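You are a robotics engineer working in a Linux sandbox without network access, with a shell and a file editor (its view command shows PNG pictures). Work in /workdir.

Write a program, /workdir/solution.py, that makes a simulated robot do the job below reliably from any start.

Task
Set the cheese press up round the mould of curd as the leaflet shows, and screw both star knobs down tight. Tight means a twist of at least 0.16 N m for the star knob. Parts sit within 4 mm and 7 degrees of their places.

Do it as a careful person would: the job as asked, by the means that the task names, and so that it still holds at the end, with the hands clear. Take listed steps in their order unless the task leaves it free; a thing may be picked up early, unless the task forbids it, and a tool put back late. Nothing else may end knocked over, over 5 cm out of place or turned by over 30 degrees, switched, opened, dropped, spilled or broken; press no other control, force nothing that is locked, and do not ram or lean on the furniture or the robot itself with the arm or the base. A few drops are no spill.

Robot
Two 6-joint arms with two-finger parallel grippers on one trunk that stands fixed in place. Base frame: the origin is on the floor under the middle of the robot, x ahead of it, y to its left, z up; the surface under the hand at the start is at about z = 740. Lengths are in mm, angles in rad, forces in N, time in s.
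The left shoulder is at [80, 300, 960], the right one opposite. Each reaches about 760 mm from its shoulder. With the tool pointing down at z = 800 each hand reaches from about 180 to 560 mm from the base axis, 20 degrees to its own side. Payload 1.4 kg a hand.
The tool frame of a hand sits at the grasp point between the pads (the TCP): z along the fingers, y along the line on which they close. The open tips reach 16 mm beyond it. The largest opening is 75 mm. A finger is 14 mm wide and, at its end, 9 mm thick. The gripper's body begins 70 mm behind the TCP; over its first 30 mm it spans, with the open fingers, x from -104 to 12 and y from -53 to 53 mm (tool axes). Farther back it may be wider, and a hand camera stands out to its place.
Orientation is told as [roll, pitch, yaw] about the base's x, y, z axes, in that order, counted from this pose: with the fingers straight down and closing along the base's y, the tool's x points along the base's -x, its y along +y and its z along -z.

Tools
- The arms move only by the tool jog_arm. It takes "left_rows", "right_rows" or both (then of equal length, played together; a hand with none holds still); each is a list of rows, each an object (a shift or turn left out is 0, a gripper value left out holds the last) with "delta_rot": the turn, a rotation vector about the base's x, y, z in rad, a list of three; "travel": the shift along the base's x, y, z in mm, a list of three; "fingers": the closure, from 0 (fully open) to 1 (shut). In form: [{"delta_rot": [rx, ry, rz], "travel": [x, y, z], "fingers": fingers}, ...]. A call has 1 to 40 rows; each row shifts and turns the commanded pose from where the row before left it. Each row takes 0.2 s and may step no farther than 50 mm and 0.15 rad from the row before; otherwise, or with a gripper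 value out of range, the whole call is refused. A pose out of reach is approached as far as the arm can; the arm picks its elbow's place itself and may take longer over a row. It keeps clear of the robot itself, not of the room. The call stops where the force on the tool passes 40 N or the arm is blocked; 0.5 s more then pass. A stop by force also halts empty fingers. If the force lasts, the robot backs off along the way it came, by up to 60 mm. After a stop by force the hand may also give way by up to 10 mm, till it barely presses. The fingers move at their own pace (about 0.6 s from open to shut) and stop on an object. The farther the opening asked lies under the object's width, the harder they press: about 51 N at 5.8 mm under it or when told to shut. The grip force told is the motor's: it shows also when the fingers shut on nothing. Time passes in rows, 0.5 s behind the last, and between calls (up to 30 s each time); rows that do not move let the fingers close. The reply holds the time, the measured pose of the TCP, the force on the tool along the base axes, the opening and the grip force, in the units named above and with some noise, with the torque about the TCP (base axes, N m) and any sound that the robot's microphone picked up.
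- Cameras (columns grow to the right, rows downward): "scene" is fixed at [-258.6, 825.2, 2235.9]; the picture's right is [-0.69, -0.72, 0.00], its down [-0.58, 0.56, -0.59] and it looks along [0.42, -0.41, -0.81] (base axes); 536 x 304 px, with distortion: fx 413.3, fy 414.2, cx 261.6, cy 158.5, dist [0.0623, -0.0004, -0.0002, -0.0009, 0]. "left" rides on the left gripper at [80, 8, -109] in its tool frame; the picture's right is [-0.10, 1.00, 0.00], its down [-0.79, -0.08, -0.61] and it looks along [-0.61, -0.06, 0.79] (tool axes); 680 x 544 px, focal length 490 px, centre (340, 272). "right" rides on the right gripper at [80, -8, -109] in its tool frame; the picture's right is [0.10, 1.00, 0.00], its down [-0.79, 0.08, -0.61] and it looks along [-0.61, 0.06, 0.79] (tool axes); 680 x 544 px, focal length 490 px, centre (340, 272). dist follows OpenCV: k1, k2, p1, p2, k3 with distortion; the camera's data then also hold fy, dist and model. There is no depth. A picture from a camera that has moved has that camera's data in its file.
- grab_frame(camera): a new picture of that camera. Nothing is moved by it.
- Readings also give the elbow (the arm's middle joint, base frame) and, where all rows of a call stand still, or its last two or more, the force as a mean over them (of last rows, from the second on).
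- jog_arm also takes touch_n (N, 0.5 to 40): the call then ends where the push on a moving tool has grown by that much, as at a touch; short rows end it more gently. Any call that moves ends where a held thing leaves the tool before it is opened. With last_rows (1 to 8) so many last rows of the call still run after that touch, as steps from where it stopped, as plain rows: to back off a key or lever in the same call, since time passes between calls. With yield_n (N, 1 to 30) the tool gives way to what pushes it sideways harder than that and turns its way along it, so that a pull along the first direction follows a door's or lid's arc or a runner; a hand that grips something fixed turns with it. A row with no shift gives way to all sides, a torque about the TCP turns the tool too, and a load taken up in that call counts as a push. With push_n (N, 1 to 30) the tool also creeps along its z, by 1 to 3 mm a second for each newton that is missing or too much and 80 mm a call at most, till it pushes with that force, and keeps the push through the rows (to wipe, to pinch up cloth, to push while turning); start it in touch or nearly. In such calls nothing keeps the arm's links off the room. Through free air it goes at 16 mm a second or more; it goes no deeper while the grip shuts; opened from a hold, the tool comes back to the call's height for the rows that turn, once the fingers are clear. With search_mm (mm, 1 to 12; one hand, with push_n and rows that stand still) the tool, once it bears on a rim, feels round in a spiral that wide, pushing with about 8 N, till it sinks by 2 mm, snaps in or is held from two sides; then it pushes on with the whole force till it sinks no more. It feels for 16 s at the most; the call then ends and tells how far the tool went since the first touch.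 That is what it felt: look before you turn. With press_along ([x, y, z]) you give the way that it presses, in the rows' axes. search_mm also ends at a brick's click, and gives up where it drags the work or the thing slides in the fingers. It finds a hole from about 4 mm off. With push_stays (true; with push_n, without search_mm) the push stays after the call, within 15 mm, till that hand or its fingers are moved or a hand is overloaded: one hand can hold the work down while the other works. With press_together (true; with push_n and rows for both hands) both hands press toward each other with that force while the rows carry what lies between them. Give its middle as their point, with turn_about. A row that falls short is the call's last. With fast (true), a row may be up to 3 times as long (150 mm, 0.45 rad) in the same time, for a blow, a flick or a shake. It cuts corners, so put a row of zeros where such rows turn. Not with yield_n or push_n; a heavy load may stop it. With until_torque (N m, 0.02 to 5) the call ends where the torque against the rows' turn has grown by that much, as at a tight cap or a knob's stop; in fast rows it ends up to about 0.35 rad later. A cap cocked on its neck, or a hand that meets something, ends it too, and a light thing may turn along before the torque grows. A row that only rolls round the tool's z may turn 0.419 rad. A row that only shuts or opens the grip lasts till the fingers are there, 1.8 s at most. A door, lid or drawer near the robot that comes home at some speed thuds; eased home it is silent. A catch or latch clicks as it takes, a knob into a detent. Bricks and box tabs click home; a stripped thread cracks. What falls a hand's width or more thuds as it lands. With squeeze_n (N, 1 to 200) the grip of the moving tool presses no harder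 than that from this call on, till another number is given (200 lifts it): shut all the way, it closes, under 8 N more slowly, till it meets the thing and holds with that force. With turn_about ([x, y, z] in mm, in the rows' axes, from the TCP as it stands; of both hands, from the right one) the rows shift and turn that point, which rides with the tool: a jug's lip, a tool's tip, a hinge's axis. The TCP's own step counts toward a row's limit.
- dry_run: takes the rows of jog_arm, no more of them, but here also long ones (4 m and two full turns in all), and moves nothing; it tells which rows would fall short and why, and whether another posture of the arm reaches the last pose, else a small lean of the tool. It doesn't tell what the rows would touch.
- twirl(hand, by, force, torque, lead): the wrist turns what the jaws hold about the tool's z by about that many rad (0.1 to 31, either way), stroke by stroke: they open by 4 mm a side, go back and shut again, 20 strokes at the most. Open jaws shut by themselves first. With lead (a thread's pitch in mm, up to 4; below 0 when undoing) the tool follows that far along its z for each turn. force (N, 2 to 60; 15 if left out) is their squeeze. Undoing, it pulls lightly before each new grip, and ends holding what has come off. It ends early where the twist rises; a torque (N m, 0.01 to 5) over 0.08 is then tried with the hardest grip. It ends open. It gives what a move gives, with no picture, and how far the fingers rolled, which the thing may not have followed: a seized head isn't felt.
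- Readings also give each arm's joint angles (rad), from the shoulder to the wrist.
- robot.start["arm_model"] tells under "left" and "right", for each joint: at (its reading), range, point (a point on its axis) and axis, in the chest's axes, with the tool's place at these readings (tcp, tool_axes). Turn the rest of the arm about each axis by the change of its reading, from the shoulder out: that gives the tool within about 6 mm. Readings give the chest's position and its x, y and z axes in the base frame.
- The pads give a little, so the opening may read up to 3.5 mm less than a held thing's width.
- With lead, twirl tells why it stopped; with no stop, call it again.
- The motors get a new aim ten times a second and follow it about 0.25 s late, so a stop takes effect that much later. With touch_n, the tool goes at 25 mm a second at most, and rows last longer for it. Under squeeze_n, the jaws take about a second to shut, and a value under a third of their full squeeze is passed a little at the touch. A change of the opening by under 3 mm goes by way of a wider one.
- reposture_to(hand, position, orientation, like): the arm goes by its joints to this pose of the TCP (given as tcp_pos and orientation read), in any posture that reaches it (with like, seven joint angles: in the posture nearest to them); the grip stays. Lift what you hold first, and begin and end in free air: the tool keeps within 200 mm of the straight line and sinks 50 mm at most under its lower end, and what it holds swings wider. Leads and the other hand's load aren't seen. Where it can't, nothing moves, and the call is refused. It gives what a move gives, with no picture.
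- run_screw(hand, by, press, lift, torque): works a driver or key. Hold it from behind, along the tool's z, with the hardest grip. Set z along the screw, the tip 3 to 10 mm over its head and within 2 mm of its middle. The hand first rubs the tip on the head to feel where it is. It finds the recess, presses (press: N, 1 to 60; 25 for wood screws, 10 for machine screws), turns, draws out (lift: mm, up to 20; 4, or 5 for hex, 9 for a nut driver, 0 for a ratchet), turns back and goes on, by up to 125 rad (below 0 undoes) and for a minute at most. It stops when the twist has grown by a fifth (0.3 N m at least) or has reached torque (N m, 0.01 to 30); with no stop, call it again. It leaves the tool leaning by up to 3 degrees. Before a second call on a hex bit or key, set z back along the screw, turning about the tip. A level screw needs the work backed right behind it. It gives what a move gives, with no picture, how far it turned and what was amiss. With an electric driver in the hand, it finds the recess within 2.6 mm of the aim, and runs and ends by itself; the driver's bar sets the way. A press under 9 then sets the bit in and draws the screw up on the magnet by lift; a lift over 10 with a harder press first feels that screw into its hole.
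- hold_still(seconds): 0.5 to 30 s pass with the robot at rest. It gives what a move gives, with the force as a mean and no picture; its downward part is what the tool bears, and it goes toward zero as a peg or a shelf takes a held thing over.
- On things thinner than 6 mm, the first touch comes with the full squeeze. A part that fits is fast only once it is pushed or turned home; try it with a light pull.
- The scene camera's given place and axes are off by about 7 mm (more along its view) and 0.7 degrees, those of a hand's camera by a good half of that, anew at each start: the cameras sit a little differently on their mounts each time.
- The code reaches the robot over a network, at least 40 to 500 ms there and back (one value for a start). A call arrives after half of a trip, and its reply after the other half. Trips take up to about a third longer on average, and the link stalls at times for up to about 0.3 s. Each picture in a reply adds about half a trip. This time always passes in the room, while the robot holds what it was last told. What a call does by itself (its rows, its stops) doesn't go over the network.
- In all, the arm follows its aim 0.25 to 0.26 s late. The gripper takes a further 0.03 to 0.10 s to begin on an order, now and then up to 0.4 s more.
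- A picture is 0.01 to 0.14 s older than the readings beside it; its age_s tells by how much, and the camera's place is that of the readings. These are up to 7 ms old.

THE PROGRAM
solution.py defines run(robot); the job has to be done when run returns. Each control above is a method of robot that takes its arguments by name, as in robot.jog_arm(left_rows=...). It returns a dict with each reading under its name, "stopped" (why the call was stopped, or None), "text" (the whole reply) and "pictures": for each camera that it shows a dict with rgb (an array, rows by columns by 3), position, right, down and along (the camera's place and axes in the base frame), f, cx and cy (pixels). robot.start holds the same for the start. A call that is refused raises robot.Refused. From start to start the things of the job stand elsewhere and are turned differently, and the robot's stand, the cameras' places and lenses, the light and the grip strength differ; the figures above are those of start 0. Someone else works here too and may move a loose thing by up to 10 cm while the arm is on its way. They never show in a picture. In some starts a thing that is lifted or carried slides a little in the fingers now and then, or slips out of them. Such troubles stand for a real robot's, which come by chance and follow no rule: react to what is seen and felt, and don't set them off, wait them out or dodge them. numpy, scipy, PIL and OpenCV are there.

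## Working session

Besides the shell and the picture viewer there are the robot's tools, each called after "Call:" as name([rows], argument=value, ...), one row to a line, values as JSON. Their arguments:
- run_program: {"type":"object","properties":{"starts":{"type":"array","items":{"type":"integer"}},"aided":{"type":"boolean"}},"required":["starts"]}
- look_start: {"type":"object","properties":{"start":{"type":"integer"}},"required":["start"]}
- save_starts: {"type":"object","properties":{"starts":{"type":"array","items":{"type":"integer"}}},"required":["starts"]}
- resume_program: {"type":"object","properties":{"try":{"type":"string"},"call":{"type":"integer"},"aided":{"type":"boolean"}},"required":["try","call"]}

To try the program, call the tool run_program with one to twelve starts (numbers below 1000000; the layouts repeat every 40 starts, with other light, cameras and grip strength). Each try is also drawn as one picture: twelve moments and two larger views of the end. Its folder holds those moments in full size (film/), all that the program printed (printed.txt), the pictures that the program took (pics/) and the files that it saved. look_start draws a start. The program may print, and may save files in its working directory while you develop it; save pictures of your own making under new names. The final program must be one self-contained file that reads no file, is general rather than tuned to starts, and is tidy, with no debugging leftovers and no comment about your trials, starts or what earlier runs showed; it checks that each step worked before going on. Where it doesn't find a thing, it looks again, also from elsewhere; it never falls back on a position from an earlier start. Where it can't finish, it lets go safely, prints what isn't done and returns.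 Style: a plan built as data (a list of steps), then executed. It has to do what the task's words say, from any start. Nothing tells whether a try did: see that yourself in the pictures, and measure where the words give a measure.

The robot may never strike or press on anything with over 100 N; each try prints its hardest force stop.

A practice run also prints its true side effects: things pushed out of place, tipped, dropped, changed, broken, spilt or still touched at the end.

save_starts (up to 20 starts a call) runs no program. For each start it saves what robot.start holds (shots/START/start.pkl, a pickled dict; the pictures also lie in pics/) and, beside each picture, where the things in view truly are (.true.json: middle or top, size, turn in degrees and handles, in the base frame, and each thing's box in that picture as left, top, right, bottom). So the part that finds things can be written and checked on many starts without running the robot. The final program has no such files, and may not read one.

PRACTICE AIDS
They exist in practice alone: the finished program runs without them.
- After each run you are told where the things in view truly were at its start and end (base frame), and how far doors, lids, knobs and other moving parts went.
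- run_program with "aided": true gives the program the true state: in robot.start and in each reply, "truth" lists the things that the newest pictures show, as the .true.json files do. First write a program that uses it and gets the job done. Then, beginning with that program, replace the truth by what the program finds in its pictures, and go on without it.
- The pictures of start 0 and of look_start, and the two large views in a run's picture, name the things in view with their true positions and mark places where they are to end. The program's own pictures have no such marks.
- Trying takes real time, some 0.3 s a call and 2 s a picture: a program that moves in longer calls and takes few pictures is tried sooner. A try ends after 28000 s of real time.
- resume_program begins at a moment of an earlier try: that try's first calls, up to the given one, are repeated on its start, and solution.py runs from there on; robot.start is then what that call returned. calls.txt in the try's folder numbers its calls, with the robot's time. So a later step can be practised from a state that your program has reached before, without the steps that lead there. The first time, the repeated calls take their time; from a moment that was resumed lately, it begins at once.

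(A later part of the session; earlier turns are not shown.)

```bash
cd /workdir; cat src/a_kin.py src/c_parts.py
```

```text
"""Sets up the cheese press as its leaflet shows and screws both star knobs tight.

The hand cameras do all the finding. Each arm is first calibrated on the press itself; every part is then
measured on the table, again in the fingers, and against its place before it is lowered.
Lengths are in mm, angles in rad. A body's origin is the middle of its underside.
"""
from contextlib import suppress
from copy import copy
from dataclasses import dataclass
from functools import lru_cache
from itertools import compress, islice, product

import cv2
import numpy as np
from scipy.optimize import least_squares
from scipy.sparse.csgraph import dijkstra
from scipy.spatial import ConvexHull
from scipy.spatial.transform import Rotation

TABLE = 740.0
AHEAD, LEFT, UP = np.eye(3)
LEVEL = AHEAD + LEFT  # as a factor, it keeps the level part of a vector
DEG = np.pi / 180
SIDES = {"left": 1, "right": -1}


class Trouble(Exception):
    """A step did not work out."""


# ---------------------------------------------------------------- geometry and kinematics

def unit(v):
    return v / np.linalg.norm(v, axis=-1, keepdims=True)


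def dot(a, b):
    return (a * b).sum(-1, keepdims=True)


def turn(rotvec):
    return cv2.Rodrigues(np.asarray(rotvec, float))[0]


def rotvec(R):
    return Rotation.from_matrix(R).as_rotvec()


def yawed(angle):
    return turn(UP * angle)


def heading(v):
    return np.arctan2(v[1], v[0])


def wrap(angle, period=2 * np.pi):
    return (angle + period / 2) % period - period / 2


def lean(R):
    """The angle between a body's axis and the vertical."""
    return np.arccos(np.clip(R[2, 2], -1, 1))


FINGERS_DOWN = np.diag([-1.0, 1.0, -1.0])


def tool_axes(yaw, tilt, roll=0.0):
    """The tool leaning by tilt from straight down toward the heading yaw, closing level unless rolled."""
    return yawed(yaw) @ turn([0, -tilt, 0]) @ yawed(roll) @ FINGERS_DOWN


@dataclass
class Pose:
    p: np.ndarray
    R: np.ndarray

    def __matmul__(self, other):
        return Pose(self.p + (self.R @ other.p[..., None])[..., 0], self.R @ other.R)

    def inverse(self):
        return Pose(-self.R.T @ self.p, self.R.T)

    def world(self, points):
        return np.asarray(points, float) @ self.R.T + self.p

    def local(self, points):
        return (points - self.p) @ self.R

    def shifted(self, by):
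        return Pose(self.p + by, self.R)

    def swung(self, angle, centre):
        """Turned about the vertical through centre."""
        return Pose(centre + yawed(angle) @ (self.p - centre), yawed(angle) @ self.R)

    def way_to(self, other, step, angle_step):
        """Evenly spaced poses up to the other one."""
        shift, spin = other.p - self.p, rotvec(other.R @ self.R.T)
        n = int(np.ceil(max(np.linalg.norm(shift) / step, np.linalg.norm(spin) / angle_step, 1)))
        return [Pose(self.p + shift * k / n, turn(spin * k / n) @ self.R) for k in range(1, n + 1)]


def upright(x, y, z=TABLE, yaw=0.0):
    return Pose(np.array([x, y, z], float), yawed(yaw))


def spun(pose, angle):
    """Turned about its own axis."""
    return Pose(pose.p, pose.R @ yawed(angle))


def stacked(poses):
    """Many poses as one, for working on all of them at once."""
    return Pose(np.array([pose.p for pose in poses]), np.array([pose.R for pose in poses]))


ORIGIN = upright(0, 0, 0)

UPPER_ARM, FOREARM, ELBOW_ZERO, WRIST = 264.0, 252.24, 0.2401, 74.0
TOOL_SIDE, TOOL_LENGTH = 44.0, 166.3
JOINT_LOW = np.array([-2.4, -1.3, 0.68, -1.45, 0.25, -1.95])
JOINT_HIGH = np.array([2.4, 1.9, 2.85, 1.45, 2.89, 1.95])
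HOME_JOINTS = np.array([0, 0.473, 1.623, 1.049, np.pi / 2, 0])
SAG = np.array([0, 1.0e-3, 1.2e-3, 5e-3, 15e-3, 0])  # rad per N m of gravity torque


def arm_base(side):
    return np.array([60.0, 300.0 * SIDES[side], 960.0])


def forward(side, q):
    """The tool's pose, and the places of the elbow and both wrist joints."""
    s, q = SIDES[side], q.T[..., None]
    out, across = np.cos(q[0]) * AHEAD - s * np.sin(q[0]) * LEFT, s * np.sin(q[0]) * AHEAD + np.cos(q[0]) * LEFT
    fore, tilt = q[1] + q[2] - ELBOW_ZERO, np.pi - q[1] - q[2] - q[3]
    swing, roll = s * (q[4] - np.pi / 2), -s * q[5]
    down, back = np.sin(tilt) * out - np.cos(tilt) * UP, -np.cos(tilt) * out - np.sin(tilt) * UP
    elbow = arm_base(side) + 20 * out + UPPER_ARM * (np.sin(q[1]) * out + np.cos(q[1]) * UP)
    wrist = elbow + FOREARM * (np.sin(fore) * out + np.cos(fore) * UP)
    knuckle = wrist + WRIST * down
    z, sideways = np.cos(swing) * down + np.sin(swing) * across, np.cos(swing) * across - np.sin(swing) * down
    x, y = np.cos(roll) * back + np.sin(roll) * sideways, np.cos(roll) * sideways - np.sin(roll) * back
    return Pose(knuckle + TOOL_LENGTH * z + TOOL_SIDE * x, np.stack([x, y, z], -1)), np.array([elbow, wrist, knuckle])


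def joints_for(side, tool):
    """The joint angles for a tool pose; beyond the arm's length, those of the stretched arm."""
    s, (x, y, z) = SIDES[side], (tool.R[..., k] for k in range(3))
    knuckle = tool.p - TOOL_LENGTH * z - TOOL_SIDE * x - arm_base(side)
    azimuth = np.arctan2(dot(knuckle, LEFT), dot(knuckle, AHEAD))
    out, across = np.cos(azimuth) * AHEAD + np.sin(azimuth) * LEFT, np.cos(azimuth) * LEFT - np.sin(azimuth) * AHEAD
    tilt, swing = np.arctan2(dot(z, out), -dot(z, UP)), np.arcsin(dot(z, across).clip(-1, 1))
    a, b = dot(knuckle, out) - 20 - WRIST * np.sin(tilt), dot(knuckle, UP) + WRIST * np.cos(tilt)
    bend = np.arccos(((a * a + b * b - UPPER_ARM ** 2 - FOREARM ** 2) / (2 * UPPER_ARM * FOREARM)).clip(-1, 1))
    shoulder = np.arctan2(a, b) - np.arctan2(FOREARM * np.sin(bend), UPPER_ARM + FOREARM * np.cos(bend))
    elbow, back = bend + ELBOW_ZERO, -np.cos(tilt) * out - np.sin(tilt) * UP
    return np.concatenate([-s * azimuth, shoulder, elbow, np.pi - tilt - shoulder - elbow, np.pi / 2 + s * swing,
                           -s * np.arctan2(-dot(back, y), dot(back, x))], -1)


def gravity_torques(q):
    q = q.T
    tilt, swing = np.pi - q[1] - q[2] - q[3], q[4] - np.pi / 2
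    wrist = np.sin(tilt) * (0.94 + 0.52 * np.cos(swing))
    elbow, none = wrist + 4.8 * np.sin(q[1] + q[2] - ELBOW_ZERO), 0 * wrist
    return np.array([none, elbow + 7.8 * np.sin(q[1]), elbow, wrist, -0.52 * np.sin(swing) * np.cos(tilt), none]).T


class ArmModel:
    """Links what an arm reads to where its tool and camera truly are."""

    # The usual size and the spread of: the joints' offsets, the camera's shift and turn, the tool's error in the
    # home posture, the base's lean, and the tool's shift on the wrist
    USUAL = np.r_[np.zeros(12), -1.1, 0, 0.6, 0, -0.0175, 0.5, 0, -1.3]
    SPREAD = np.r_[0.007, 0.006, 0.007, 0.04, 0.03, 0.045, [3.5] * 3, [0.004] * 3, 1, 1, 1.3, 0.0045, 0.0065, [1.1] * 3]

    def __init__(self, side):
        k = -SIDES[side]
        axes = np.array([[0.0976 * k, 0.9952, 0], [-0.7869, 0.0772 * k, -0.6122], [-0.6093, 0.0597 * k, 0.7907]])
        self.side = side
        self.given_mount = Pose(np.array([80, -7.8 * k, -109.2]), Rotation.from_matrix(axes.T).as_matrix())
        self.set_errors(self.USUAL)

    def set_errors(self, errors):
        self.errors, self.base, self.tip = errors, Pose(np.zeros(3), turn([*errors[15:17], 0])), upright(*errors[17:])
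        self.base.p = errors[12:15] + forward(self.side, HOME_JOINTS)[0].p - self.true_tool(HOME_JOINTS).p
        self.mount = Pose(self.given_mount.p + errors[6:9], turn(errors[9:12]) @ self.given_mount.R)

    def true_tool(self, q):
        return self.base @ forward(self.side, q + self.errors[:6] + SAG * gravity_torques(q))[0] @ self.tip

    def true_joints(self, true_tool):
        return joints_for(self.side, self.base.inverse() @ true_tool @ self.tip.inverse())

    def joints(self, true_tool):
        """The joint readings at which the tool truly has this pose."""
        q = self.true_joints(true_tool) - self.errors[:6]
        return q - SAG * gravity_torques(q - SAG * gravity_torques(q))


# ---------------------------------------------------------------- the gripper, the press and its parts

FINGER_BACK = np.array([[6, 2.1, 15.6], [4.6, 7.8, -10.3], [6.1, 18.6, -40.2]])
FINGER_FRONT = np.array([[6, 0, 15.6], [-6.4, 0, 15.5], [-24.1, 0.5, -3.7], [-48, 1.6, -34.7]])


def both_fingers(points, opening):
    return [(np.asarray(points) + [0, opening / 2, 0]) * [1, sign, 1] for sign in (1, -1)]


def finger_shape(opening):
    return Shape([], [path(edge) for line in (FINGER_BACK, FINGER_FRONT) for edge in both_fingers(line, opening)])


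def gripper_pieces(side, opening):
    """Convex pieces that together cover what a hand's camera sees of its gripper."""
    tip = [*FINGER_BACK[:2], *FINGER_FRONT[:3]]
    root = [FINGER_BACK[1], FINGER_FRONT[2], (4.6, 0, -10.3), (-56, 1.9, -45), (7, 24, -53), (7, 24, -75), (7, 0, -75)]
    rack = np.array(list(product((8, -30), (opening / 2 - 37, opening / 2 + 24), (-60, -80))))
    return both_fingers(tip, opening) + both_fingers(root, opening) + [rack * [1, SIDES[side], 1]]


PALE_WOOD = ((28, 38), (0.26, 0.55), (0.45, 9))  # hue, saturation, brightness against the table's
BOARD = np.array([69.7, 112, 21.8])
RODS, ROD_TOP, BLOCK_TOP = [(0, 88), (0, -88)], 212.0, 133.0
PEGS, SCREWS = list(product((47.4, -47.4), repeat=2)), list(product((56, -56), (98, -98)))


def press_shape():
    board = Box(BOARD * [-1, -1, 0.1], BOARD)
    rods = [drum for at in RODS for drum in (Drum(4.9, 27, 160, at=at), Drum(4.6, 160, ROD_TOP, at=at))]
    flanges = [Drum(9, BOARD[2], 27, at=at) for at in RODS]
    pegs = [Drum(3.6, BOARD[2], 34, at=at) for at in PEGS]
    marks = [ring(r, z, at, 0.5) for r, z in ((9, 27), (3.3, ROD_TOP)) for at in RODS]
    marks += [ring(4, BOARD[2], at, 0.5) for at in SCREWS]
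    rounds = rods + [Drum(3.6, BOARD[2], 30, at=at) for at in PEGS]
    return Shape([board, *rods, *flanges, *pegs], [board.edges(), *marks], rounds)


PRESS = press_shape()


@dataclass(eq=False)
class Part:
    """A kind of loose part: how it looks and how it is held."""
    name: str
    shape: Shape
    radius: float
    height: float
    colour: tuple  # hue, saturation and brightness ranges
    patch: tuple  # half length, half width and height of the patch that has this colour
    period: float  # the turn after which it looks the same; 0 if it is round
    width: float  # between the pads
    grips: tuple  # where the pads' middle goes, for a tool that heads along the part's x
    count: int = 1

    @property
    def bulk(self):
        """The shape that the hands keep clear of."""
        return Shape([Drum(self.radius, 0, self.height)], []) if self.radius < 25 else self.shape


def tray_shape():
    wall = Drum(62, 0, 21.6, 58)
    ribs = [Box((45.3, -2, 5), (58, 2, 12.6), upright(0, 0, 0, k * 60 * DEG)) for k in range(6)]
    rings = [ring(62, 21.6), ring(58, 21.6), ring(62, 1.8, weight=0.4), ring(58, 5, weight=0.5)]
    return Shape([wall, Drum(62, 0, 5), *ribs], rings + [rib.edges(5) * [1, 1, 1, 1, 1, 1, 0.4] for rib in ribs], [wall])


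def mould_shape():
    wall = Drum(44, 0, 77.5, 40.3)
    rings = [ring(44, 77.5), ring(41.4, 77.5, weight=0.6), ring(44, 1.8), ring(40.3, 51, weight=0.4)]
    return Shape([wall, Drum(44, 0, 51)], rings, [wall])


def follower_shape():
    disc, stem = Drum(38.8, 0, 10.8), Drum(11.7, 10.8, 41.3)
    rings = [ring(38.8, 10.8), ring(38.8, 1.5), ring(11.7, 10.8), ring(7.2, 46)]
    return Shape([disc, stem, Drum(7.2, 10.8, 46)], rings, [disc, stem])


def bar_shape():
    bar = Box((-106, -17.8, 0), (106, 17.8, 17.7))
    return Shape([bar], [bar.edges()] + [ring(r, 17.7, at[::-1]) for at in RODS for r in (9.7, 7.8)])


def sleeve(radius, low, high, bore=0.0):
    drum = Drum(radius, low, high, bore)
    return Shape([drum], [ring(radius, low), ring(radius, high)] + [ring(bore, high)] * bool(bore), [drum])


def leaflet_shape():
    """An A3 sheet on a wedge, in the sheet's own frame, with the large picture of the press from above."""
    frames = [[(0, y0, z0), (0, y1, z0), (0, y1, z1), (0, y0, z1), (0, y0, z0)]
              for y0, y1, z0, z1 in ((-210, 210, 2, 297), (-155, -44, 12, 81))]
    return Shape([Box((0, -210, 0), (180, 210, 297))], [path(frames[0], 12), path(frames[1], 5)])


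LEAFLET, LEAFLET_LEAN = leaflet_shape(), Pose(np.zeros(3), turn([0, 27 * DEG, 0]))
DARK_WOOD, YELLOW = ((10, 28), (0.25, 0.7), (0.1, 9)), ((33, 58), (0.5, 1), (0.2, 9))
TRAY = Part("whey tray", tray_shape(), 62, 22, ((213, 236), (0.28, 1), (0.1, 9)), (62, 62, 14), 60 * DEG,
            4, ((-4, 60, 18.5), (-4, -60, 18.5)))
MOULD = Part("mould", mould_shape(), 44, 78, ((24, 56), (0.09, 0.3), (0.4, 9)), (38, 38, 66), 0,
             4, ((-2, 42, 70), (-2, -42, 70), (4, 41, 73), (4, -41, 73)))
FOLLOWER = Part("follower", follower_shape(), 39, 46, YELLOW, (39, 39, 8), 0, 22.5, ((0, 0, 35),))
BLOCK = Part("pusher block", sleeve(25.7, 0.5, 41.5), 26, 42, DARK_WOOD, (26, 26, 21), 0, 52, ((0, 0, 28), (0, 0, 34)))
BAR = Part("bar", bar_shape(), 108, 18, DARK_WOOD, (106, 18, 14), np.pi,
           36, ((0, 0, 14), (-30, 0, 14), (-55, 0, 14), (-85, 0, 14)))
SPRING = Part("spring", Coil(8.6, 1.65, -0.7, 32.7, 6), 11, 32, ((90, 170), (0.16, 1), (0.1, 9)), (11, 11, 16),
              2 * np.pi, 21, ((0, 0, 21), (-3, 0, 28)), count=2)
COLLAR = Part("collar", sleeve(14.4, 0, 15.8, 6.9), 14.5, 16, YELLOW, (14, 14, 8), 0,
              29, ((0, 0, 14), (-3, 0, 16)), count=2)
KNOB = Part("star knob", Star(21, 10.4, 12.3, 27.6), 21, 28, ((0, 360), (0, 0.35), (0, 0.68)), (19, 19, 20),
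            60 * DEG, 38, ((4, 0, 19), (0, 0, 23)), count=2)
```

```bash
cd /workdir; cat src/g_room.py src/h_plan.py
```

```text
# ---------------------------------------------------------------- keeping clear of things

def finger_balls():
    """Balls (centre and radius) that fill a finger; y counts from its pad."""
    balls = [(x, y, 16, 0) for x in (-7, 7) for y in (0, 9)] + [(-79, 8, -62, 9), (-94, 8, -66, 9)]
    for z, front, thick in ((11.5, -9, 9), (4, -17, 9), (-4, -24, 9), (-13, -31, 9), (-22, -38, 12), (-32, -46, 16),
                            (-44, -56, 20), (-58, -70, 24)):
        r = thick / 2
        balls += [(x, r, z, r) for x in np.linspace(7 - r, front + r, int((7 - front) / thick + 0.9))]
    return np.array(balls, float)


FINGER_BALLS = finger_balls()
PALM_BALLS = np.array([(x, y, -78, 16) for x in (-4, -25, -46, -67, -88) for y in (-37, -13, 13, 37)]
                      + [(-44, 0, z, 36) for z in (-115, -155)] + [(-75, y, -101, 16) for y in (-20, 0, 20)]
                      + [(x, 0, -120, 14) for x in (5, 28, 52)], float)
# The wrist's motors: outward, across and down from the knuckle
WRIST_BALLS = np.array([(0, 0, 0, 40), (0, 0, -WRIST, 42), (56, 0, 0, 35)]
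                       + [(80, 24 * np.cos(a), 24 * np.sin(a), 12) for a in np.arange(8) * np.pi / 4])


def hand_balls(side, opening):
    fingers = [np.c_[points, FINGER_BALLS[:, 3]] for points in both_fingers(FINGER_BALLS[:, :3], opening)]
    camera = [(85, 8 * SIDES[side] + y, -116, 20) for y in (-8, 8)]
    return np.vstack([*fingers, PALM_BALLS, camera])


def part_balls(part):
    """Balls that fill a part roughly."""
    if part is BAR:
        return np.array([(x, y, 9, 9) for x in np.linspace(-97, 97, 14) for y in (-9, 9)])
    r = min(part.height / 2, 11)
    rim = ring(part.radius - r, 0)[::3, :2] if part.radius > 16 else ring(part.radius - r + 0.1, 0)[::2, :2]
    levels = [r] if part is FOLLOWER else np.linspace(r, part.height - r, int(part.height / 20 + 1))
    return np.array([(*at, z, r) for at in rim for z in levels])


TABLE_TOP = Body(Shape([Box((170, -2000, -40), (2000, 2000, 0))], []), upright(0, 0))
STAND = Body(Shape([Box((-300, -425, 790), (165, 425, 865)), Box((-300, -380, 790), (125, 380, 1500))], []), ORIGIN)
UNSEEN = Body(Shape([Box((180, -900, 0), (900, 900, 215))], []), upright(0, 0))
UNSEEN_PARTS = Body(Shape([Box((180, -900, 0), (900, 900, 80))], []), upright(0, 0))
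# In the press's frame: the wall behind it, and what belongs to the neighbouring jobs on either side.
NEIGHBOURS = Shape([Box((280, -2000, 0), (400, 2000, 900)), Box((-400, 450, 0), (300, 900, 50)),
                    Box((-400, -900, 0), (300, -450, 50)), Box((-300, -900, 0), (300, -720, 200)),
                    Box((0, -900, 0), (200, -450, 300), Pose(np.array([40.0, 0, 0]), turn([0, 27 * DEG, 0])))], [])


@dataclass(eq=False)
class Thing:
    """One of the loose parts, and where it was last seen."""
    part: Part
    pose: Pose
    doubt: float = 1.0
    fitted: bool = False

    @property
    def body(self):
        return Body(self.part.shape, self.pose)

    @property
    def bulk(self):
        return Body(self.part.bulk, self.pose)


class Room:
    def __init__(self):
        self.press, self.fixtures, self.things = None, [STAND, UNSEEN], []
        self.lost = {}  # for each kind of part that was dropped, the spot on the table under which that happened

    def obstacles(self, without=None):
        return self.fixtures + [thing.bulk for thing in self.things if thing is not without]

    def in_sight(self, without=None):
        fixtures = [body for body in self.fixtures if body.shape is PRESS or body.shape is LEAFLET]
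        return fixtures + [thing.body for thing in self.things if thing is not without]

    def loose(self, part):
        return [thing for thing in self.things if thing.part is part and not thing.fitted]

    def lacks(self, part):
        return sum(thing.part is part for thing in self.things) < part.count

    def assembly(self):
        return [Body(PRESS, self.press)] + [thing.body for thing in self.things if thing.fitted]

    def is_free(self, part, pose):
        """Whether a part could lie there without being inside something larger."""
        larger = [thing for thing in self.things if thing.part.radius >= part.radius]
        gap = gaps(self.fixtures + [thing.bulk for thing in larger], pose.p[None, None] + UP * 3, np.zeros(1))[0]
        return gap > 5 and all(np.linalg.norm(thing.pose.p - pose.p) > 1.5 * part.patch[1] for thing in larger)

    def update(self, view, part):
        """Brings the loose things of one kind up to date with a picture."""
        def doubt_at(pose, others):
            share = share_in_sight(view, Body(part.shape, pose), others)
            distance = np.linalg.norm(pose.p - view.camera.p)
            return distance / 120 / share ** 2 if share > 0.45 and distance < 560 else np.inf

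        def thing_near(rough, reach, doubt, others):
            match = match_part(view, part, all_ways_round(part, rough), resting_spread(part, reach), others)
            return match and Thing(part, match.pose, doubt * max(0.7 / match.score, 1) ** 3)

        for thing in self.loose(part):
            others = self.in_sight(thing)
            doubt = doubt_at(thing.pose, others)
            if doubt < max(thing.doubt, 4):
                seen = thing_near(thing.pose, min(3 + thing.doubt / 2, 7), doubt, others)
                if seen and (seen.doubt < 1.3 * thing.doubt or np.linalg.norm(seen.pose.p - thing.pose.p) > 2 * doubt):
                    thing.pose, thing.doubt = seen.pose, seen.doubt
                elif not seen and doubt < 4:
                    self.things.remove(thing)
        found = [thing for thing in self.loose(part) if thing.doubt > 6]
        self.things = [thing for thing in self.things if thing not in found]
        for spot in colour_spots(view, part, self.in_sight()) if self.lacks(part) else []:
            doubt = doubt_at(spot, self.in_sight()) if self.is_free(part, spot) else np.inf
            found.append(doubt < np.inf and thing_near(spot, 7, doubt, self.in_sight()))
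        for thing in sorted(filter(None, found), key=lambda thing: thing.doubt):
            if self.lacks(part) and self.is_free(part, thing.pose):
                self.things.append(thing)


def gaps(bodies, centres, radii):
    """For each set of balls, the least gap to the bodies, up to 30."""
    least, radii = np.full(centres.shape[:2], 30.0), np.broadcast_to(radii, centres.shape[:2])
    squares = dot(centres, centres)[..., 0]
    for body in bodies:
        near = squares - 2 * centres @ body.pose.p + body.pose.p @ body.pose.p < (body.shape.reach + 30 + radii) ** 2
        if near.any():
            least[near] = np.minimum(least[near], body.distance(centres[near]) - radii[near])
    return least.min(1)


def slack(model, poses):
    """For each tool pose, how far the joints stay from their ends; negative where it is out of reach."""
    q = model.joints(stacked(poses))
    return np.c_[q - JOINT_LOW, JOINT_HIGH - q, q[:, 2] + model.errors[2] - ELBOW_ZERO - 0.2].min(1)


def clearance(model, poses, balls, bodies):
    """For each tool pose, the gap that the arm and the balls riding on the tool leave to the bodies."""
    tools = stacked(poses)
    elbow, wrist, knuckle = model.base.world(forward(model.side, model.true_joints(tools))[1])
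    down, across = (knuckle - wrist) / WRIST, unit((knuckle - arm_base(model.side))[:, [1, 0, 2]] * [-1, 1, 0])
    centres = np.hstack([tools.p[:, None] + balls[:, :3] @ tools.R.transpose(0, 2, 1),
                         knuckle[:, None] + WRIST_BALLS[:, :3] @ np.stack([np.cross(down, across), across, down], 1),
                         (0.3 * elbow + 0.7 * wrist)[:, None]])
    return gaps(bodies, centres, np.r_[balls[:, 3], WRIST_BALLS[:, 3], 40])


# ---------------------------------------------------------------- choosing grips and ways

PAD = np.array([-1.0, 0.0, 7.0])  # the middle of the pads' ends, in the tool's frame
TILTS = np.array([-30, -15, 0, 15, 25, 35, 42, 47, 53, 60, 68, 76]) * DEG
BACK_OFF, HOVER = 50.0, 12.0
KNOB_OPEN, STROKE_GRIP = 56.0, (6, 0, 15)


def wide_open(part):
    return min(part.width + 24, 75)


def just_open(part):
    return part.width + 10


def grip_pose(spot, tilt):
    axes = tool_axes(0, tilt)
    return Pose(np.array(spot) - axes @ PAD, axes)


def spins(part, for_pick):
    """The turns of a part about its own axis that make no difference."""
    if part is BAR or (for_pick and part in (TRAY, KNOB)):
        leeway = (0,) if part is BAR else (-12, 0, 12)
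        return [spin + by * DEG for spin in np.arange(0, 6.28, part.period) for by in leeway]
    return np.arange(0, 360, 10) * DEG


def ways_out(tool):
    """The moves that take open fingers off a part: back along them, slantwise, or straight up."""
    return [-tool.R[:, 2] * BACK_OFF, unit(UP - tool.R[:, 2]) * BACK_OFF, UP * BACK_OFF]


@dataclass
class Option:
    """A pose at which a hand can take or leave a part."""
    cost: float
    tool: Pose
    way_out: np.ndarray


def with_load(balls, part, held):
    """The hand's balls and those of a part at its pose in the tool's frame."""
    load = part_balls(part)
    return np.vstack([balls, np.c_[held.world(load[:, :3]), load[:, 3]]])


def exit_gap(model, tool, balls, obstacles):
    """The gap on the best straight way from a pose into the open."""
    ways = [UP * 180] + [UP * 40 + 150 * way for way in (np.cross(UP, tool.R[:, 1]), -AHEAD)]
    ends = [tool.shifted(way) for way in ways]
    return max((clearance(model, tool.way_to(end, 16, 1), balls, obstacles).min()
                for end, ease in zip(ends, slack(model, ends)) if ease > 0), default=0)


def best_option(model, room, thing, resting, grip, rise, taking):
    """The cheapest way to have a part in this grip at a resting pose and rise above it; None if there is none."""
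    part, obstacles, best = thing.part, room.obstacles(thing), None
    balls = hand_balls(model.side, wide_open(part) if taking else just_open(part))
    tools = [spun(resting, spin) @ grip for spin in spins(part, taking)]
    ease = np.minimum(slack(model, tools), slack(model, [tool.shifted(UP * rise) for tool in tools]))
    q = model.joints(stacked(tools))
    strains = 6 * np.maximum(0.25 - ease, 0) + 0.5 * np.abs(q[:, 4] - np.pi / 2) + 0.1 * np.abs(q[:, 5])
    reached = [k for k in np.argsort(strains) if ease[k] > 0]
    for k, gap in zip(reached, reached and clearance(model, [tools[k] for k in reached], balls, obstacles)):
        tool, own = tools[k], [TABLE_TOP, Body(part.shape, resting if taking else tools[k] @ grip.inverse())]
        if gap < 3 or (best and best.cost <= strains[k] + 0.2 * max(14 - gap, 0)):
            continue
        gap = min(gap, *clearance(model, [tool.shifted(UP * rise * share) for share in (0.5, 1)], balls, obstacles))
        if gap > 3 and not taking:
            loaded = with_load(balls, part, grip.inverse())
            gap = min(gap, exit_gap(model, tool.shifted(UP * rise), loaded, obstacles))
        for rank, way in enumerate(ways_out(tool) if gap > 3 else []):
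            poses = [tool.shifted(way * share) for share in (0, 0.33, 0.66, 1)]
            if slack(model, poses).min() > 0 and clearance(model, poses, balls, own).min() > 0.5:
                least = min(gap, clearance(model, poses[1:], balls, obstacles).min())
                cost = strains[k] + 0.2 * rank + 0.2 * max(14 - least, 0)
                if least > 3 and (not best or cost < best.cost):
                    best = Option(cost, tool, way)
    return best


@dataclass
class Carry:
    """One hand takes a part in one grip and leaves it somewhere else."""
    cost: float
    manner: tuple  # the side, the spot that is gripped, and the tool's tilt
    take: Option
    leave: Option

    @property
    def side(self):
        return self.manner[0]


def options_at(models, room, thing, resting, rise):
    """A function that tells how a part can be taken or left at a resting pose in each manner."""
    @lru_cache(None)
    def option(side, spot, tilt, taking):
        grip = grip_pose(spot, tilt)
        if thing.part is KNOB and not taking and resting.p[2] > TABLE + BLOCK_TOP:
            if tilt < 40 * DEG or len(turning_room(models[side], room.obstacles(thing), resting.p, grip)) < 8:
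                return None
        return best_option(models[side], room, thing, resting, grip, rise, taking)

    return option


def best_carry(part, source, goal, tried):
    """The cheapest carry between two places; what is like the manners already tried costs more."""
    def bother(manner):
        likeness = sum(a == b for other in tried for a, b in zip(manner, other))
        return 0.6 * abs(manner[2] - 20 * DEG) + 0.4 * part.grips.index(manner[1]) + 0.4 * likeness

    best = None
    for manner in sorted(product(SIDES, part.grips, TILTS), key=bother):
        take = (not best or bother(manner) < best.cost) and source(*manner, True)
        leave = take and goal(*manner, False)
        if leave and (not best or bother(manner) + take.cost + leave.cost < best.cost):
            best = Carry(bother(manner) + take.cost + leave.cost, manner, take, leave)
    return best


def free_spots(room, thing):
    """Resting poses where a part can be set down between two grips, the handiest first."""
    if thing.part is BAR:
        return [room.press @ upright(0, 0, BLOCK_TOP, yaw) for yaw in np.arange(-45, 46, 15) * DEG]
    places = room.press.world(list(product(np.arange(-160, 121, 20), np.arange(-360, 361, 20), [0])))
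    gap = gaps(room.obstacles(thing), places[:, None] + UP * 12, np.array([thing.part.radius + 25]))
    score = np.linalg.norm(places - (thing.pose.p + [400, 0, TABLE]) / 2, axis=1) - 5 * gap + np.where(gap < 0, np.inf, 0)
    spots = []
    while len(spots) < 10 and np.isfinite(score.min()):
        spots.append(upright(*places[score.argmin()]))
        score[np.linalg.norm(places - spots[-1].p, axis=1) < 60] = np.inf
    return spots


def plan_carry(models, room, thing, goal, lift, rise, tried):
    """The next carry that brings a part toward its goal, and where it ends; both None if there is no way."""
    source, end = options_at(models, room, thing, thing.pose, lift), options_at(models, room, thing, goal, rise)
    direct = best_carry(thing.part, source, end, tried)
    cost, best = (direct.cost, (direct, goal)) if direct else (np.inf, (None, None))
    for spot in free_spots(room, thing):
        if cost < 4 + len(tried):
            break
        between = options_at(models, room, thing, spot, 20)
        first = best_carry(thing.part, source, between, tried)
        second = first and best_carry(thing.part, between, end, tried)
        if second and max(first.cost, second.cost) + 1.5 < cost:
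            cost, best = max(first.cost, second.cost) + 1.5, (first, spot)
    return best


def turning_room(model, obstacles, place, grip):
    """The longest run of headings, clockwise, at which a hand can hold a knob at the top of its rod."""
    yaws = np.arange(120, -121, -7.5) * DEG
    tools = [upright(*place + UP * lift, yaw) @ grip for yaw in yaws for lift in (20, 0, -12)]
    fits = (slack(model, tools) > 0.04) & (clearance(model, tools, hand_balls(model.side, KNOB_OPEN), obstacles) > 6)
    best, run = [], []
    for yaw, fit_here in zip(yaws, fits.reshape(-1, 3).all(1)):
        run = run + [yaw] if fit_here else []
        best = max(best, run, key=len)
    return best


def plan_strokes(models, room, knob):
    """The side, grip and headings for the longest strokes that turn a knob by a whole number of lobes."""
    obstacles, plans = room.obstacles(knob), []
    for side, tilt in product(SIDES, np.array([47, 53, 42, 60, 35, 68]) * DEG):
        grip = grip_pose(STROKE_GRIP, tilt)
        yaws = turning_room(models[side], obstacles, knob.pose.p, grip)
        count = max(count for count in (0, 9, 17) if count <= len(yaws))
        plans.append((count, side, grip, yaws[(len(yaws) - count) // 2:][:count]))
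    return max(plans, key=lambda plan: plan[0])[1:]


def corners_round(model, end):
    """Poses above and behind one end of a way, turned as it is or facing away from the shoulder."""
    inward = unit((arm_base(model.side) - end.p) * LEVEL)
    backs = [0 * UP] + [way * far for way in (np.cross(UP, end.R[:, 1]), -AHEAD) for far in (75, 150)]
    facing = wrap(heading(-inward) - heading(end.R[:, 1]) + np.pi / 2)
    places = [end.shifted(UP * up + back) for up in (0, 40, 110, 160, 190) for back in backs]
    return places[1:] + [place.swung(facing, place.p) for place in places]


def corners_between(start, goal, count):
    """Poses strewn round the way between two poses, leaning as these do."""
    chance, between = np.random.default_rng(count), start.way_to(goal, 10, 0.06)
    low, high = np.minimum(start.p, goal.p) - [220, 100, 0], np.maximum(start.p, goal.p) + [30, 100, 240]
    return [Pose(chance.uniform(low, high), yawed(chance.uniform(-0.8, 0.8)) @ between[k].R)
            for k in chance.integers(len(between), size=count)]


def shortest_way(nodes, passable):
    """The nodes on a short way from the first to the second; steps are only tested when a way needs them."""
    places, axes = np.array([node.p for node in nodes]), np.array([node.R.ravel() for node in nodes])
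    angles = np.arccos(np.clip((axes @ axes.T - 1) / 2, -1, 1))
    length, passed = 25 + np.linalg.norm(places[:, None] - places, axis=2) + 80 * angles, set()
    for _ in range(600):
        total, before = dijkstra(length.T, indices=1, return_predecessors=True)
        if not np.isfinite(total[0]):
            break
        way = [0]
        while way[-1] != 1:
            way.append(before[way[-1]])
        for a, b in zip(way, way[1:]):
            poses = [] if (a, b) in passed else nodes[a].way_to(nodes[b], 10, 0.06)
            if poses and not (passable(poses[len(poses) // 8::len(poses) // 4 + 1]).all() and passable(poses).all()):
                length[a, b] = length[b, a] = np.inf
                length[[a, b]] += 8
                break
            passed.add((a, b))
        else:
            return [nodes[k] for k in way[1:]]
    return None


def route(model, start, goal, balls, bodies):
    """Corners of a way between two tool poses that keeps the balls clear of the bodies; None if there is none."""
    end_gaps, margin = clearance(model, [start, goal], balls, bodies) - 1.5, 16
    least_slack = min(0, *slack(model, [start, goal])) - 0.02

    def passable(poses):
        from_ends = np.linalg.norm(stacked(poses).p[:, None] - [start.p, goal.p], axis=2)
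        margins = np.minimum((end_gaps + 0.1 * from_ends).min(1), margin)
        return (slack(model, poses) > least_slack) & (clearance(model, poses, balls, bodies) > margins)

    if passable(start.way_to(goal, 10, 0.06)).all():
        return [goal]
    for count, margin in ((60, 16), (400, 14), (200, 8)):
        corners = corners_round(model, start) + corners_round(model, goal) + corners_between(start, goal, count)
        way = shortest_way([start, goal, *compress(corners, passable(corners))], passable)
        if way:
            return way
    return None


def viewpoints(model, room, point, yaw, tilt, distance, roll, without):
    """Tool poses from which the hand's camera sees a point below the fingertips, the nearest to the wish first."""
    balls, found = hand_balls(model.side, 75), []
    gaze = np.array([-np.sin(0.37), 0, np.cos(0.37)])
    for swing, lean_by, farther in product(np.arange(-60, 61, 15), (-30, -20, -10, 0, 10, 20, 30), (0, 40, 90, 150)):
        axes = tool_axes(yaw + swing * DEG, tilt + lean_by * DEG, roll)
        tool = Pose(point - axes @ (gaze * (distance + farther) + model.mount.p), axes)
        found.append((abs(swing) + 1.5 * abs(lean_by) + 0.3 * farther, tool))
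    for _, tool in sorted(found, key=lambda entry: entry[0]):
        eye = (tool @ model.mount).p
        if (slack(model, [tool])[0] > 0.08 and clearance(model, [tool], balls, room.obstacles() + [TABLE_TOP])[0] > 22
                and not any(body.hides(eye, point[None])[0] for body in room.in_sight(without))):
            yield tool
```

```bash
cd /workdir; cat dev/suffix.py dev/mk.py dev/ed.py dev/b3.py; ls runs | tail -30
```

```text
# ================= development only
import sys, pickle, time, traceback, os
np.set_printoptions(linewidth=200, suppress=True, precision=1)
TAP = None
class Tap:
    def __init__(s, robot, n=0):
        s.r, s.start, s.Refused, s.n, s.log = robot, robot.start, robot.Refused, n, [('start', {}, robot.start)]
    def __getattr__(s, name):
        def call(**kw):
            r = getattr(s.r, name)(**kw); s.n += 1; s.log.append((name, kw, r)); s.last = r
            return r
        return call
LINES = []
def say(*a):
    LINES.append(f'[{TAP.n}] ' + ' '.join(str(x) for x in a)); open('lines.txt', 'a').write(LINES[-1]+'\n')
def ps(p): return f"{p.p.round(1)} y{heading(p.R[:,0])/DEG:.1f} l{lean(p.R)/DEG:.1f}"
def draw(v, bodies, crop=340, pad=30, gamma=.7):
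    img = (255*(v.rgb[:, :, ::-1]/255.)**gamma).astype(np.uint8)
    U = [v.outline(b, o)[1] for b, o in bodies]; o = np.zeros(2); z = 0.5
    if crop and U and len(U[0]):
        lo, hi = U[0].min(0), U[0].max(0); r = int((hi-lo).max()/2+pad); o = ((lo+hi)/2-r).round(); z = crop/(2*r)
        img = cv2.warpAffine(img, np.array([[1, 0, -o[0]], [0, 1, -o[1]]]), (2*r, 2*r))
    img = cv2.resize(img, None, fx=z, fy=z, interpolation=cv2.INTER_CUBIC if z > 1 else cv2.INTER_AREA)
    for k, uu in enumerate(U):
        for u in uu: cv2.circle(img, tuple((((u-o+.5)*z-.5)*16).round().astype(int).tolist()), 12, [(0, 0, 255), (0, 200, 0), (255, 0, 255)][min(k, 2)], -1, cv2.LINE_AA, 4)
    return img[::-1, ::-1].copy()
def shot(v, tag, bodies, **kw):
    os.makedirs('ov', exist_ok=True); cv2.imwrite(f'ov/{TAP.n:03d}_{tag}.png', draw(v, bodies, **kw))
def patch(owner, name):
    def deco(f):
        old = owner[name] if isinstance(owner, dict) else getattr(owner, name)
        new = lambda *a, **k: f(old, *a, **k)
        if isinstance(owner, dict): owner[name] = new
        else: setattr(owner, name, new)
    return deco
@patch(View, '__init__')
def _(old, s, pic, *a): old(s, pic, *a); s.rgb = pic['rgb']
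@patch(Hand, 'push')
def _(old, s, *c, **k):
    r = old(s, *c, **k); d = TAP.last
    say('  mv', s.side[0], len(c), c[-1].p.round(0), 'err', s.pose.p-c[-1].p, rotvec(s.pose.R@c[-1].R.T)/DEG, 'F', d[s.side+'_wrist_force'], 'w', s.opening, (r or '')[:75], 'OUT' if 'out of reach' in d['text'] else '')
    return r
@patch(Hand, 'open_to')
def _(old, s, o, **k):
    r = old(s, o, **k); say('  open', s.side[0], o, '->', s.opening, TAP.last[s.side+'_finger_force'], r or ''); return r
LASTFIT = []
@patch(globals(), 'fit')
def _(old, *a, **k):
    m = old(*a, **k); LASTFIT.append(m); del LASTFIT[:-30]; return m
LASTM = [None]
@patch(globals(), 'match_part')
def _(old, v, part, g, spread, others, frame=None):
    LASTFIT.clear(); m = old(v, part, g, spread, others, frame); b = m or max(LASTFIT, key=lambda m: m.merit)
    b.fill = colour_fill(in_colour(v.hsv, part.colour), v, Body(part.shape, b.pose), others); b.txt = f'sc {b.score:.2f} fill {b.fill:.2f} n{b.samples}' + ('' if m else ' REJECTED'); LASTM[0] = b
    if sys._getframe(2).f_code.co_name == 'take':
        say(' match', part.name, ps(b.pose), 'shift', b.pose.p-g[0].p, b.txt); shot(v, 'match', [(Body(part.shape, b.pose), others)])
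    return m
@patch(globals(), 'plan_carry')
def _(old, m, room, th, goal, *a):
    t0 = time.time(); c, e = old(m, room, th, goal, *a)
    say('plan', th.part.name, ps(th.pose), c and f"{c.side} tilt {c.manner[2]/DEG:.0f} at {c.manner[1]} cost {c.cost:.1f} yaw {heading(c.take.tool.R[:,1])/DEG-90:.0f}>{heading(c.leave.tool.R[:,1])/DEG-90:.0f}", 'direct' if e is goal else e and ps(e), f'{time.time()-t0:.0f}s')
    return c, e
@patch(Hand, 'sweep')
def _(old, s, arc, o, *a, **k):
    r = old(s, arc, o, *a, **k); d = TAP.last
    say('  sweep', s.side[0], 'turn' if o == 0 else 'back', len(arc), 'err', s.pose.p-arc[-1].p, 'yaw %.0f/%.0f' % tuple(wrap(heading(p.R[:,1])-np.pi/2)/DEG for p in (s.pose, arc[-1])), 'F', d[s.side+'_wrist_force'], 'T', d[s.side+'_torque'], 'w', s.opening, (r or '')[:70])
    return r
@patch(Hand, 'note')
def _(old, s, r):
    old(s, r)
    if TAP and 'text' in r:
        for l in r['text'].split('\n'):
            if l and 'joints allow' not in l and not l.startswith(('t:', 'left_', 'right_', 'chest', 'stopped')): say('   TEXT', l[:200])
@patch(Job, 'lower')
def _(old, s, hand, tool, step):
    r = old(s, hand, tool, step); say('lower', hand.load.part.name, 'OK' if r else 'FAILED', hand.pose.p-tool.p); return r
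@patch(Job, 'line_up')
def _(old, s, hand, near, goal, rise, aim):
    r = old(s, hand, near, goal, rise, aim); say('lined', hand.load.part.name, aim, hand.pose.p-r.p-UP*rise, 'tilt %.0f head %.0f' % (lean(-near.R)/DEG, wrap(heading(near.R[:,1])-np.pi/2)/DEG)); return r
@patch(Hand, 'press')
def _(old, s, goal, **k):
    r = old(s, goal, **k); say(' press', r, 'then', s.pose.p-goal.p); return r
@patch(Job, 'sight_load')
def _(old, s, hand, v, *a):
    h = hand.held; r = old(s, hand, v, *a)
    say(' load', 'shift', hand.held.p-h.p, 'turn', rotvec(hand.held.R@h.R.T)/DEG, LASTM[0].txt, truth_of(hand.load.part, (v.tool@hand.held).p))
    shot(v, 'load', [(Body(hand.load.part.shape, v.tool@hand.held), s.room.in_sight(hand.load))]); return r
@patch(Job, 'sight_assembly')
def _(old, s, v, load=()):
    LASTFIT.clear(); r = old(s, v, load); m = max(LASTFIT, key=lambda m: m.merit)
    say(' assembly', r.world(v.tool.p)-v.tool.p, f'{m.score:.2f} n{m.samples}')
    shot(v, 'assembly', [(Body(Group(s.room.assembly()), r), load)]+[(b, []) for b in load], crop=560, pad=60); return r
@patch(Job, 'sight_placed')
def _(old, s, v, th, g):
    r = old(s, v, th, g); m = LASTM[0]
    say('placed', th.part.name, 'was', ps(s.room.press.inverse()@th.pose), 'seen', r and ps(s.room.press.inverse()@r[0]), m.txt)
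    shot(v, 'placed', [(Body(th.part.shape, m.pose), s.room.in_sight(th))], pad=60); return r
def truth_of(part, p):
    T = [t for t in TAP.last.get('truth') or [] if t['name'].split()[-1] == part.name.split()[-1]]
    if not T: return ''
    c = min((np.array(t['centre'])-UP*part.height/2 for t in T), key=lambda c: np.linalg.norm(c-p))
    return f'est-true {p-c}'
@patch(Job, 'scan')
def _(old, s, v):
    t0 = time.time(); was = {t: t.pose for t in s.room.things}; old(s, v)
    say(' scan', f'{time.time()-t0:.0f}s', ' '.join(f"{'' if t in was else '+'}{t.part.name.split()[-1][:4]}({t.pose.p[0]:.0f},{t.pose.p[1]:.0f})~{t.doubt:.0f}" for t in s.room.things if was.get(t) is not t.pose), *[f'-{t.part.name}' for t in was if t not in s.room.things])
    shot(v, 'scan', [(t.body, s.room.in_sight(t)) for t in s.room.things], crop=0)
@patch(Trouble, '__init__')
def _(old, s, *a): old(s, *a); say('TROUBLE', *a)
def pk(p): return p and (p.p, p.R)
def unpk(t): return t and Pose(*t)
def keep(job, k):
    r = job.room
    pickle.dump(dict(n=TAP.n, k=k, press=pk(r.press), leaf=pk(r.fixtures[3].pose), things=[(t.part.name, pk(t.pose), t.doubt, t.fitted) for t in r.things],
        hands={sd: (0, h.model.errors, h.grey) for sd, h in job.hands.items()}, reply={a: b for a, b in next((e[2] for e in TAP.log[::-1] if 'left_tcp_pos' in e[2])).items() if a != 'pictures'}), open(f'state{k}.pkl', 'wb'))
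    say('STATE', k)
def restore(robot, st):
    class R: start = dict(st['reply'], pictures={sd: dict(rgb=np.full((8, 8, 3), 150)) for sd in SIDES})
    job = Job(R); job.robot = robot; r = job.room; r.press = unpk(st['press'])
    r.fixtures = [STAND, Body(PRESS, r.press), Body(NEIGHBOURS, r.press), Body(LEAFLET, unpk(st['leaf']))]
    r.things = [Thing([p for p in PARTS if p.name == n][0], unpk(p), d, f) for n, p, d, f in st['things']]
    for sd, h in job.hands.items():
        h.robot = robot; _, e, h.grey = st['hands'][sd]; h.model.set_errors(e)
    robot.log[0] = ('start', {}, st['reply'])
    return job
@patch(Job, 'do')
def _(old, s, step):
    k = [i for i, x in enumerate(PLAN) if x is step][0]
    keep(s, k)
    if k >= STOP: raise KeyboardInterrupt
    return old(s, step)
real_run = run
def run(robot):
    global TAP
    st = RESUME and pickle.loads(RESUME)
    TAP = Tap(robot, st['n'] if st else 0); t0 = time.process_time()
    try:
        if st:
            job = restore(TAP, st)
            if 'experiment' in globals(): experiment(job)
            else:
                for step in PLAN[st['k']:]: job.do(step)
                job.stand_back()
        else: real_run(TAP)
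    except KeyboardInterrupt: pass
    except BaseException: say(traceback.format_exc()); print(traceback.format_exc()[-300:])
    pickle.dump([(a, b, dict(c, pictures={k: {x: y for x, y in p.items() if x != 'rgb'} for k, p in (c.get('pictures') or {}).items()})) for a, b, c in TAP.log], open('log.pkl', 'wb'))
    print('calls', TAP.n, 'cpu', round(time.process_time()-t0), 'troubles', len([l for l in LINES if 'TROUBLE' in l]))
"""mk.py [stop=N] [resume=runs/xxx/stateK.pkl] [exp=file] [final]"""
import sys,glob,pickle
a=dict(x.split('=') if '=' in x else (x,1) for x in sys.argv[1:])
s=''.join(open(f).read() for f in sorted(glob.glob('/workdir/src/*.py')))
if 'final' not in a:
    r=open(a['resume'],'rb').read() if 'resume' in a else None
    s+=f"\nSTOP={a.get('stop',99)}\nRESUME={r!r}\n"+open('/workdir/dev/suffix.py').read()+(open(a['exp']).read() if 'exp' in a else '')
    if r: print('resume at call',pickle.loads(r)['n'])
compile(s,'solution.py','exec');open(a.get('out','/workdir/solution.py'),'w').write(s)
def sub(path, *pairs):
    s=open(path).read()
    for a,b in pairs:
        assert s.count(a)==1,(path,s.count(a),a)
        s=s.replace(a,b)
    open(path,'w').write(s)
def between(path,a,b,new):
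    s=open(path).read();i=s.index(a);j=s.index(b,i) if b else len(s)
    open(path,'w').write(s[:i]+new+s[j:])
from fin import *
def table(d):
    L=pickle.load(open(f'/workdir/runs/{d}/log.pkl','rb'));out={s:[] for s in SIDES}
    cmd={s:reading(L[0][2],s) for s in SIDES};q={s:joints_for(s,cmd[s]) for s in SIDES};valid={s:True for s in SIDES}
    for n,(name,kw,r) in enumerate(L):
        if name!='jog_arm': continue
        s='left' if 'left_rows' in kw else 'right';P=[cmd[s]]
        for row in kw[s+'_rows']: P.append(Pose(P[-1].p+row.get('travel',np.zeros(3)),turn(row.get('delta_rot',np.zeros(3)))@P[-1].R))
        cmd[s]=P[-1];Q=joints_for(s,stacked(P));now=joints_for(s,reading(r,s))
        if r['stopped']: valid[s]=False
        if valid[s]: out[s].append(dict(n=n,Q=Q,q0=q[s],q=now,lag=Q[-1]-now,w=r[s+'_gripper_width'],F=r[s+'_wrist_force'],T=r[s+'_torque'],ff=r[s+'_finger_force'],kw={k:v for k,v in kw.items() if 'rows' not in k}))
        q[s]=now
    return out
if __name__=='__main__':
    T=table(sys.argv[1])[sys.argv[2]];np.set_printoptions(precision=1,formatter={'float':lambda x:f'{x:6.1f}'})
    for e in T:
        if int(sys.argv[3])<=e['n']<=int(sys.argv[4]): print(e['n'],'dcmd',(e['Q'][-1]-e['Q'][0])/DEG,'dq',(e['q']-e['q0'])/DEG,'lag',e['lag']/DEG,'L' if e['ff']>5 else '')
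010_start17
011_start17
012_start17
013_start17
013_start2
013_start31
013_start7
014_start42
014_start47
014_start54
014_start61
014_start65
014_start71
015_start47
015_start65
016_start65
017_start80
017_start83
017_start86
017_start89
017_start92
017_start95
018_start40
018_start41
018_start43
018_start46
018_start52
018_start58
018_start67
018_start77
```

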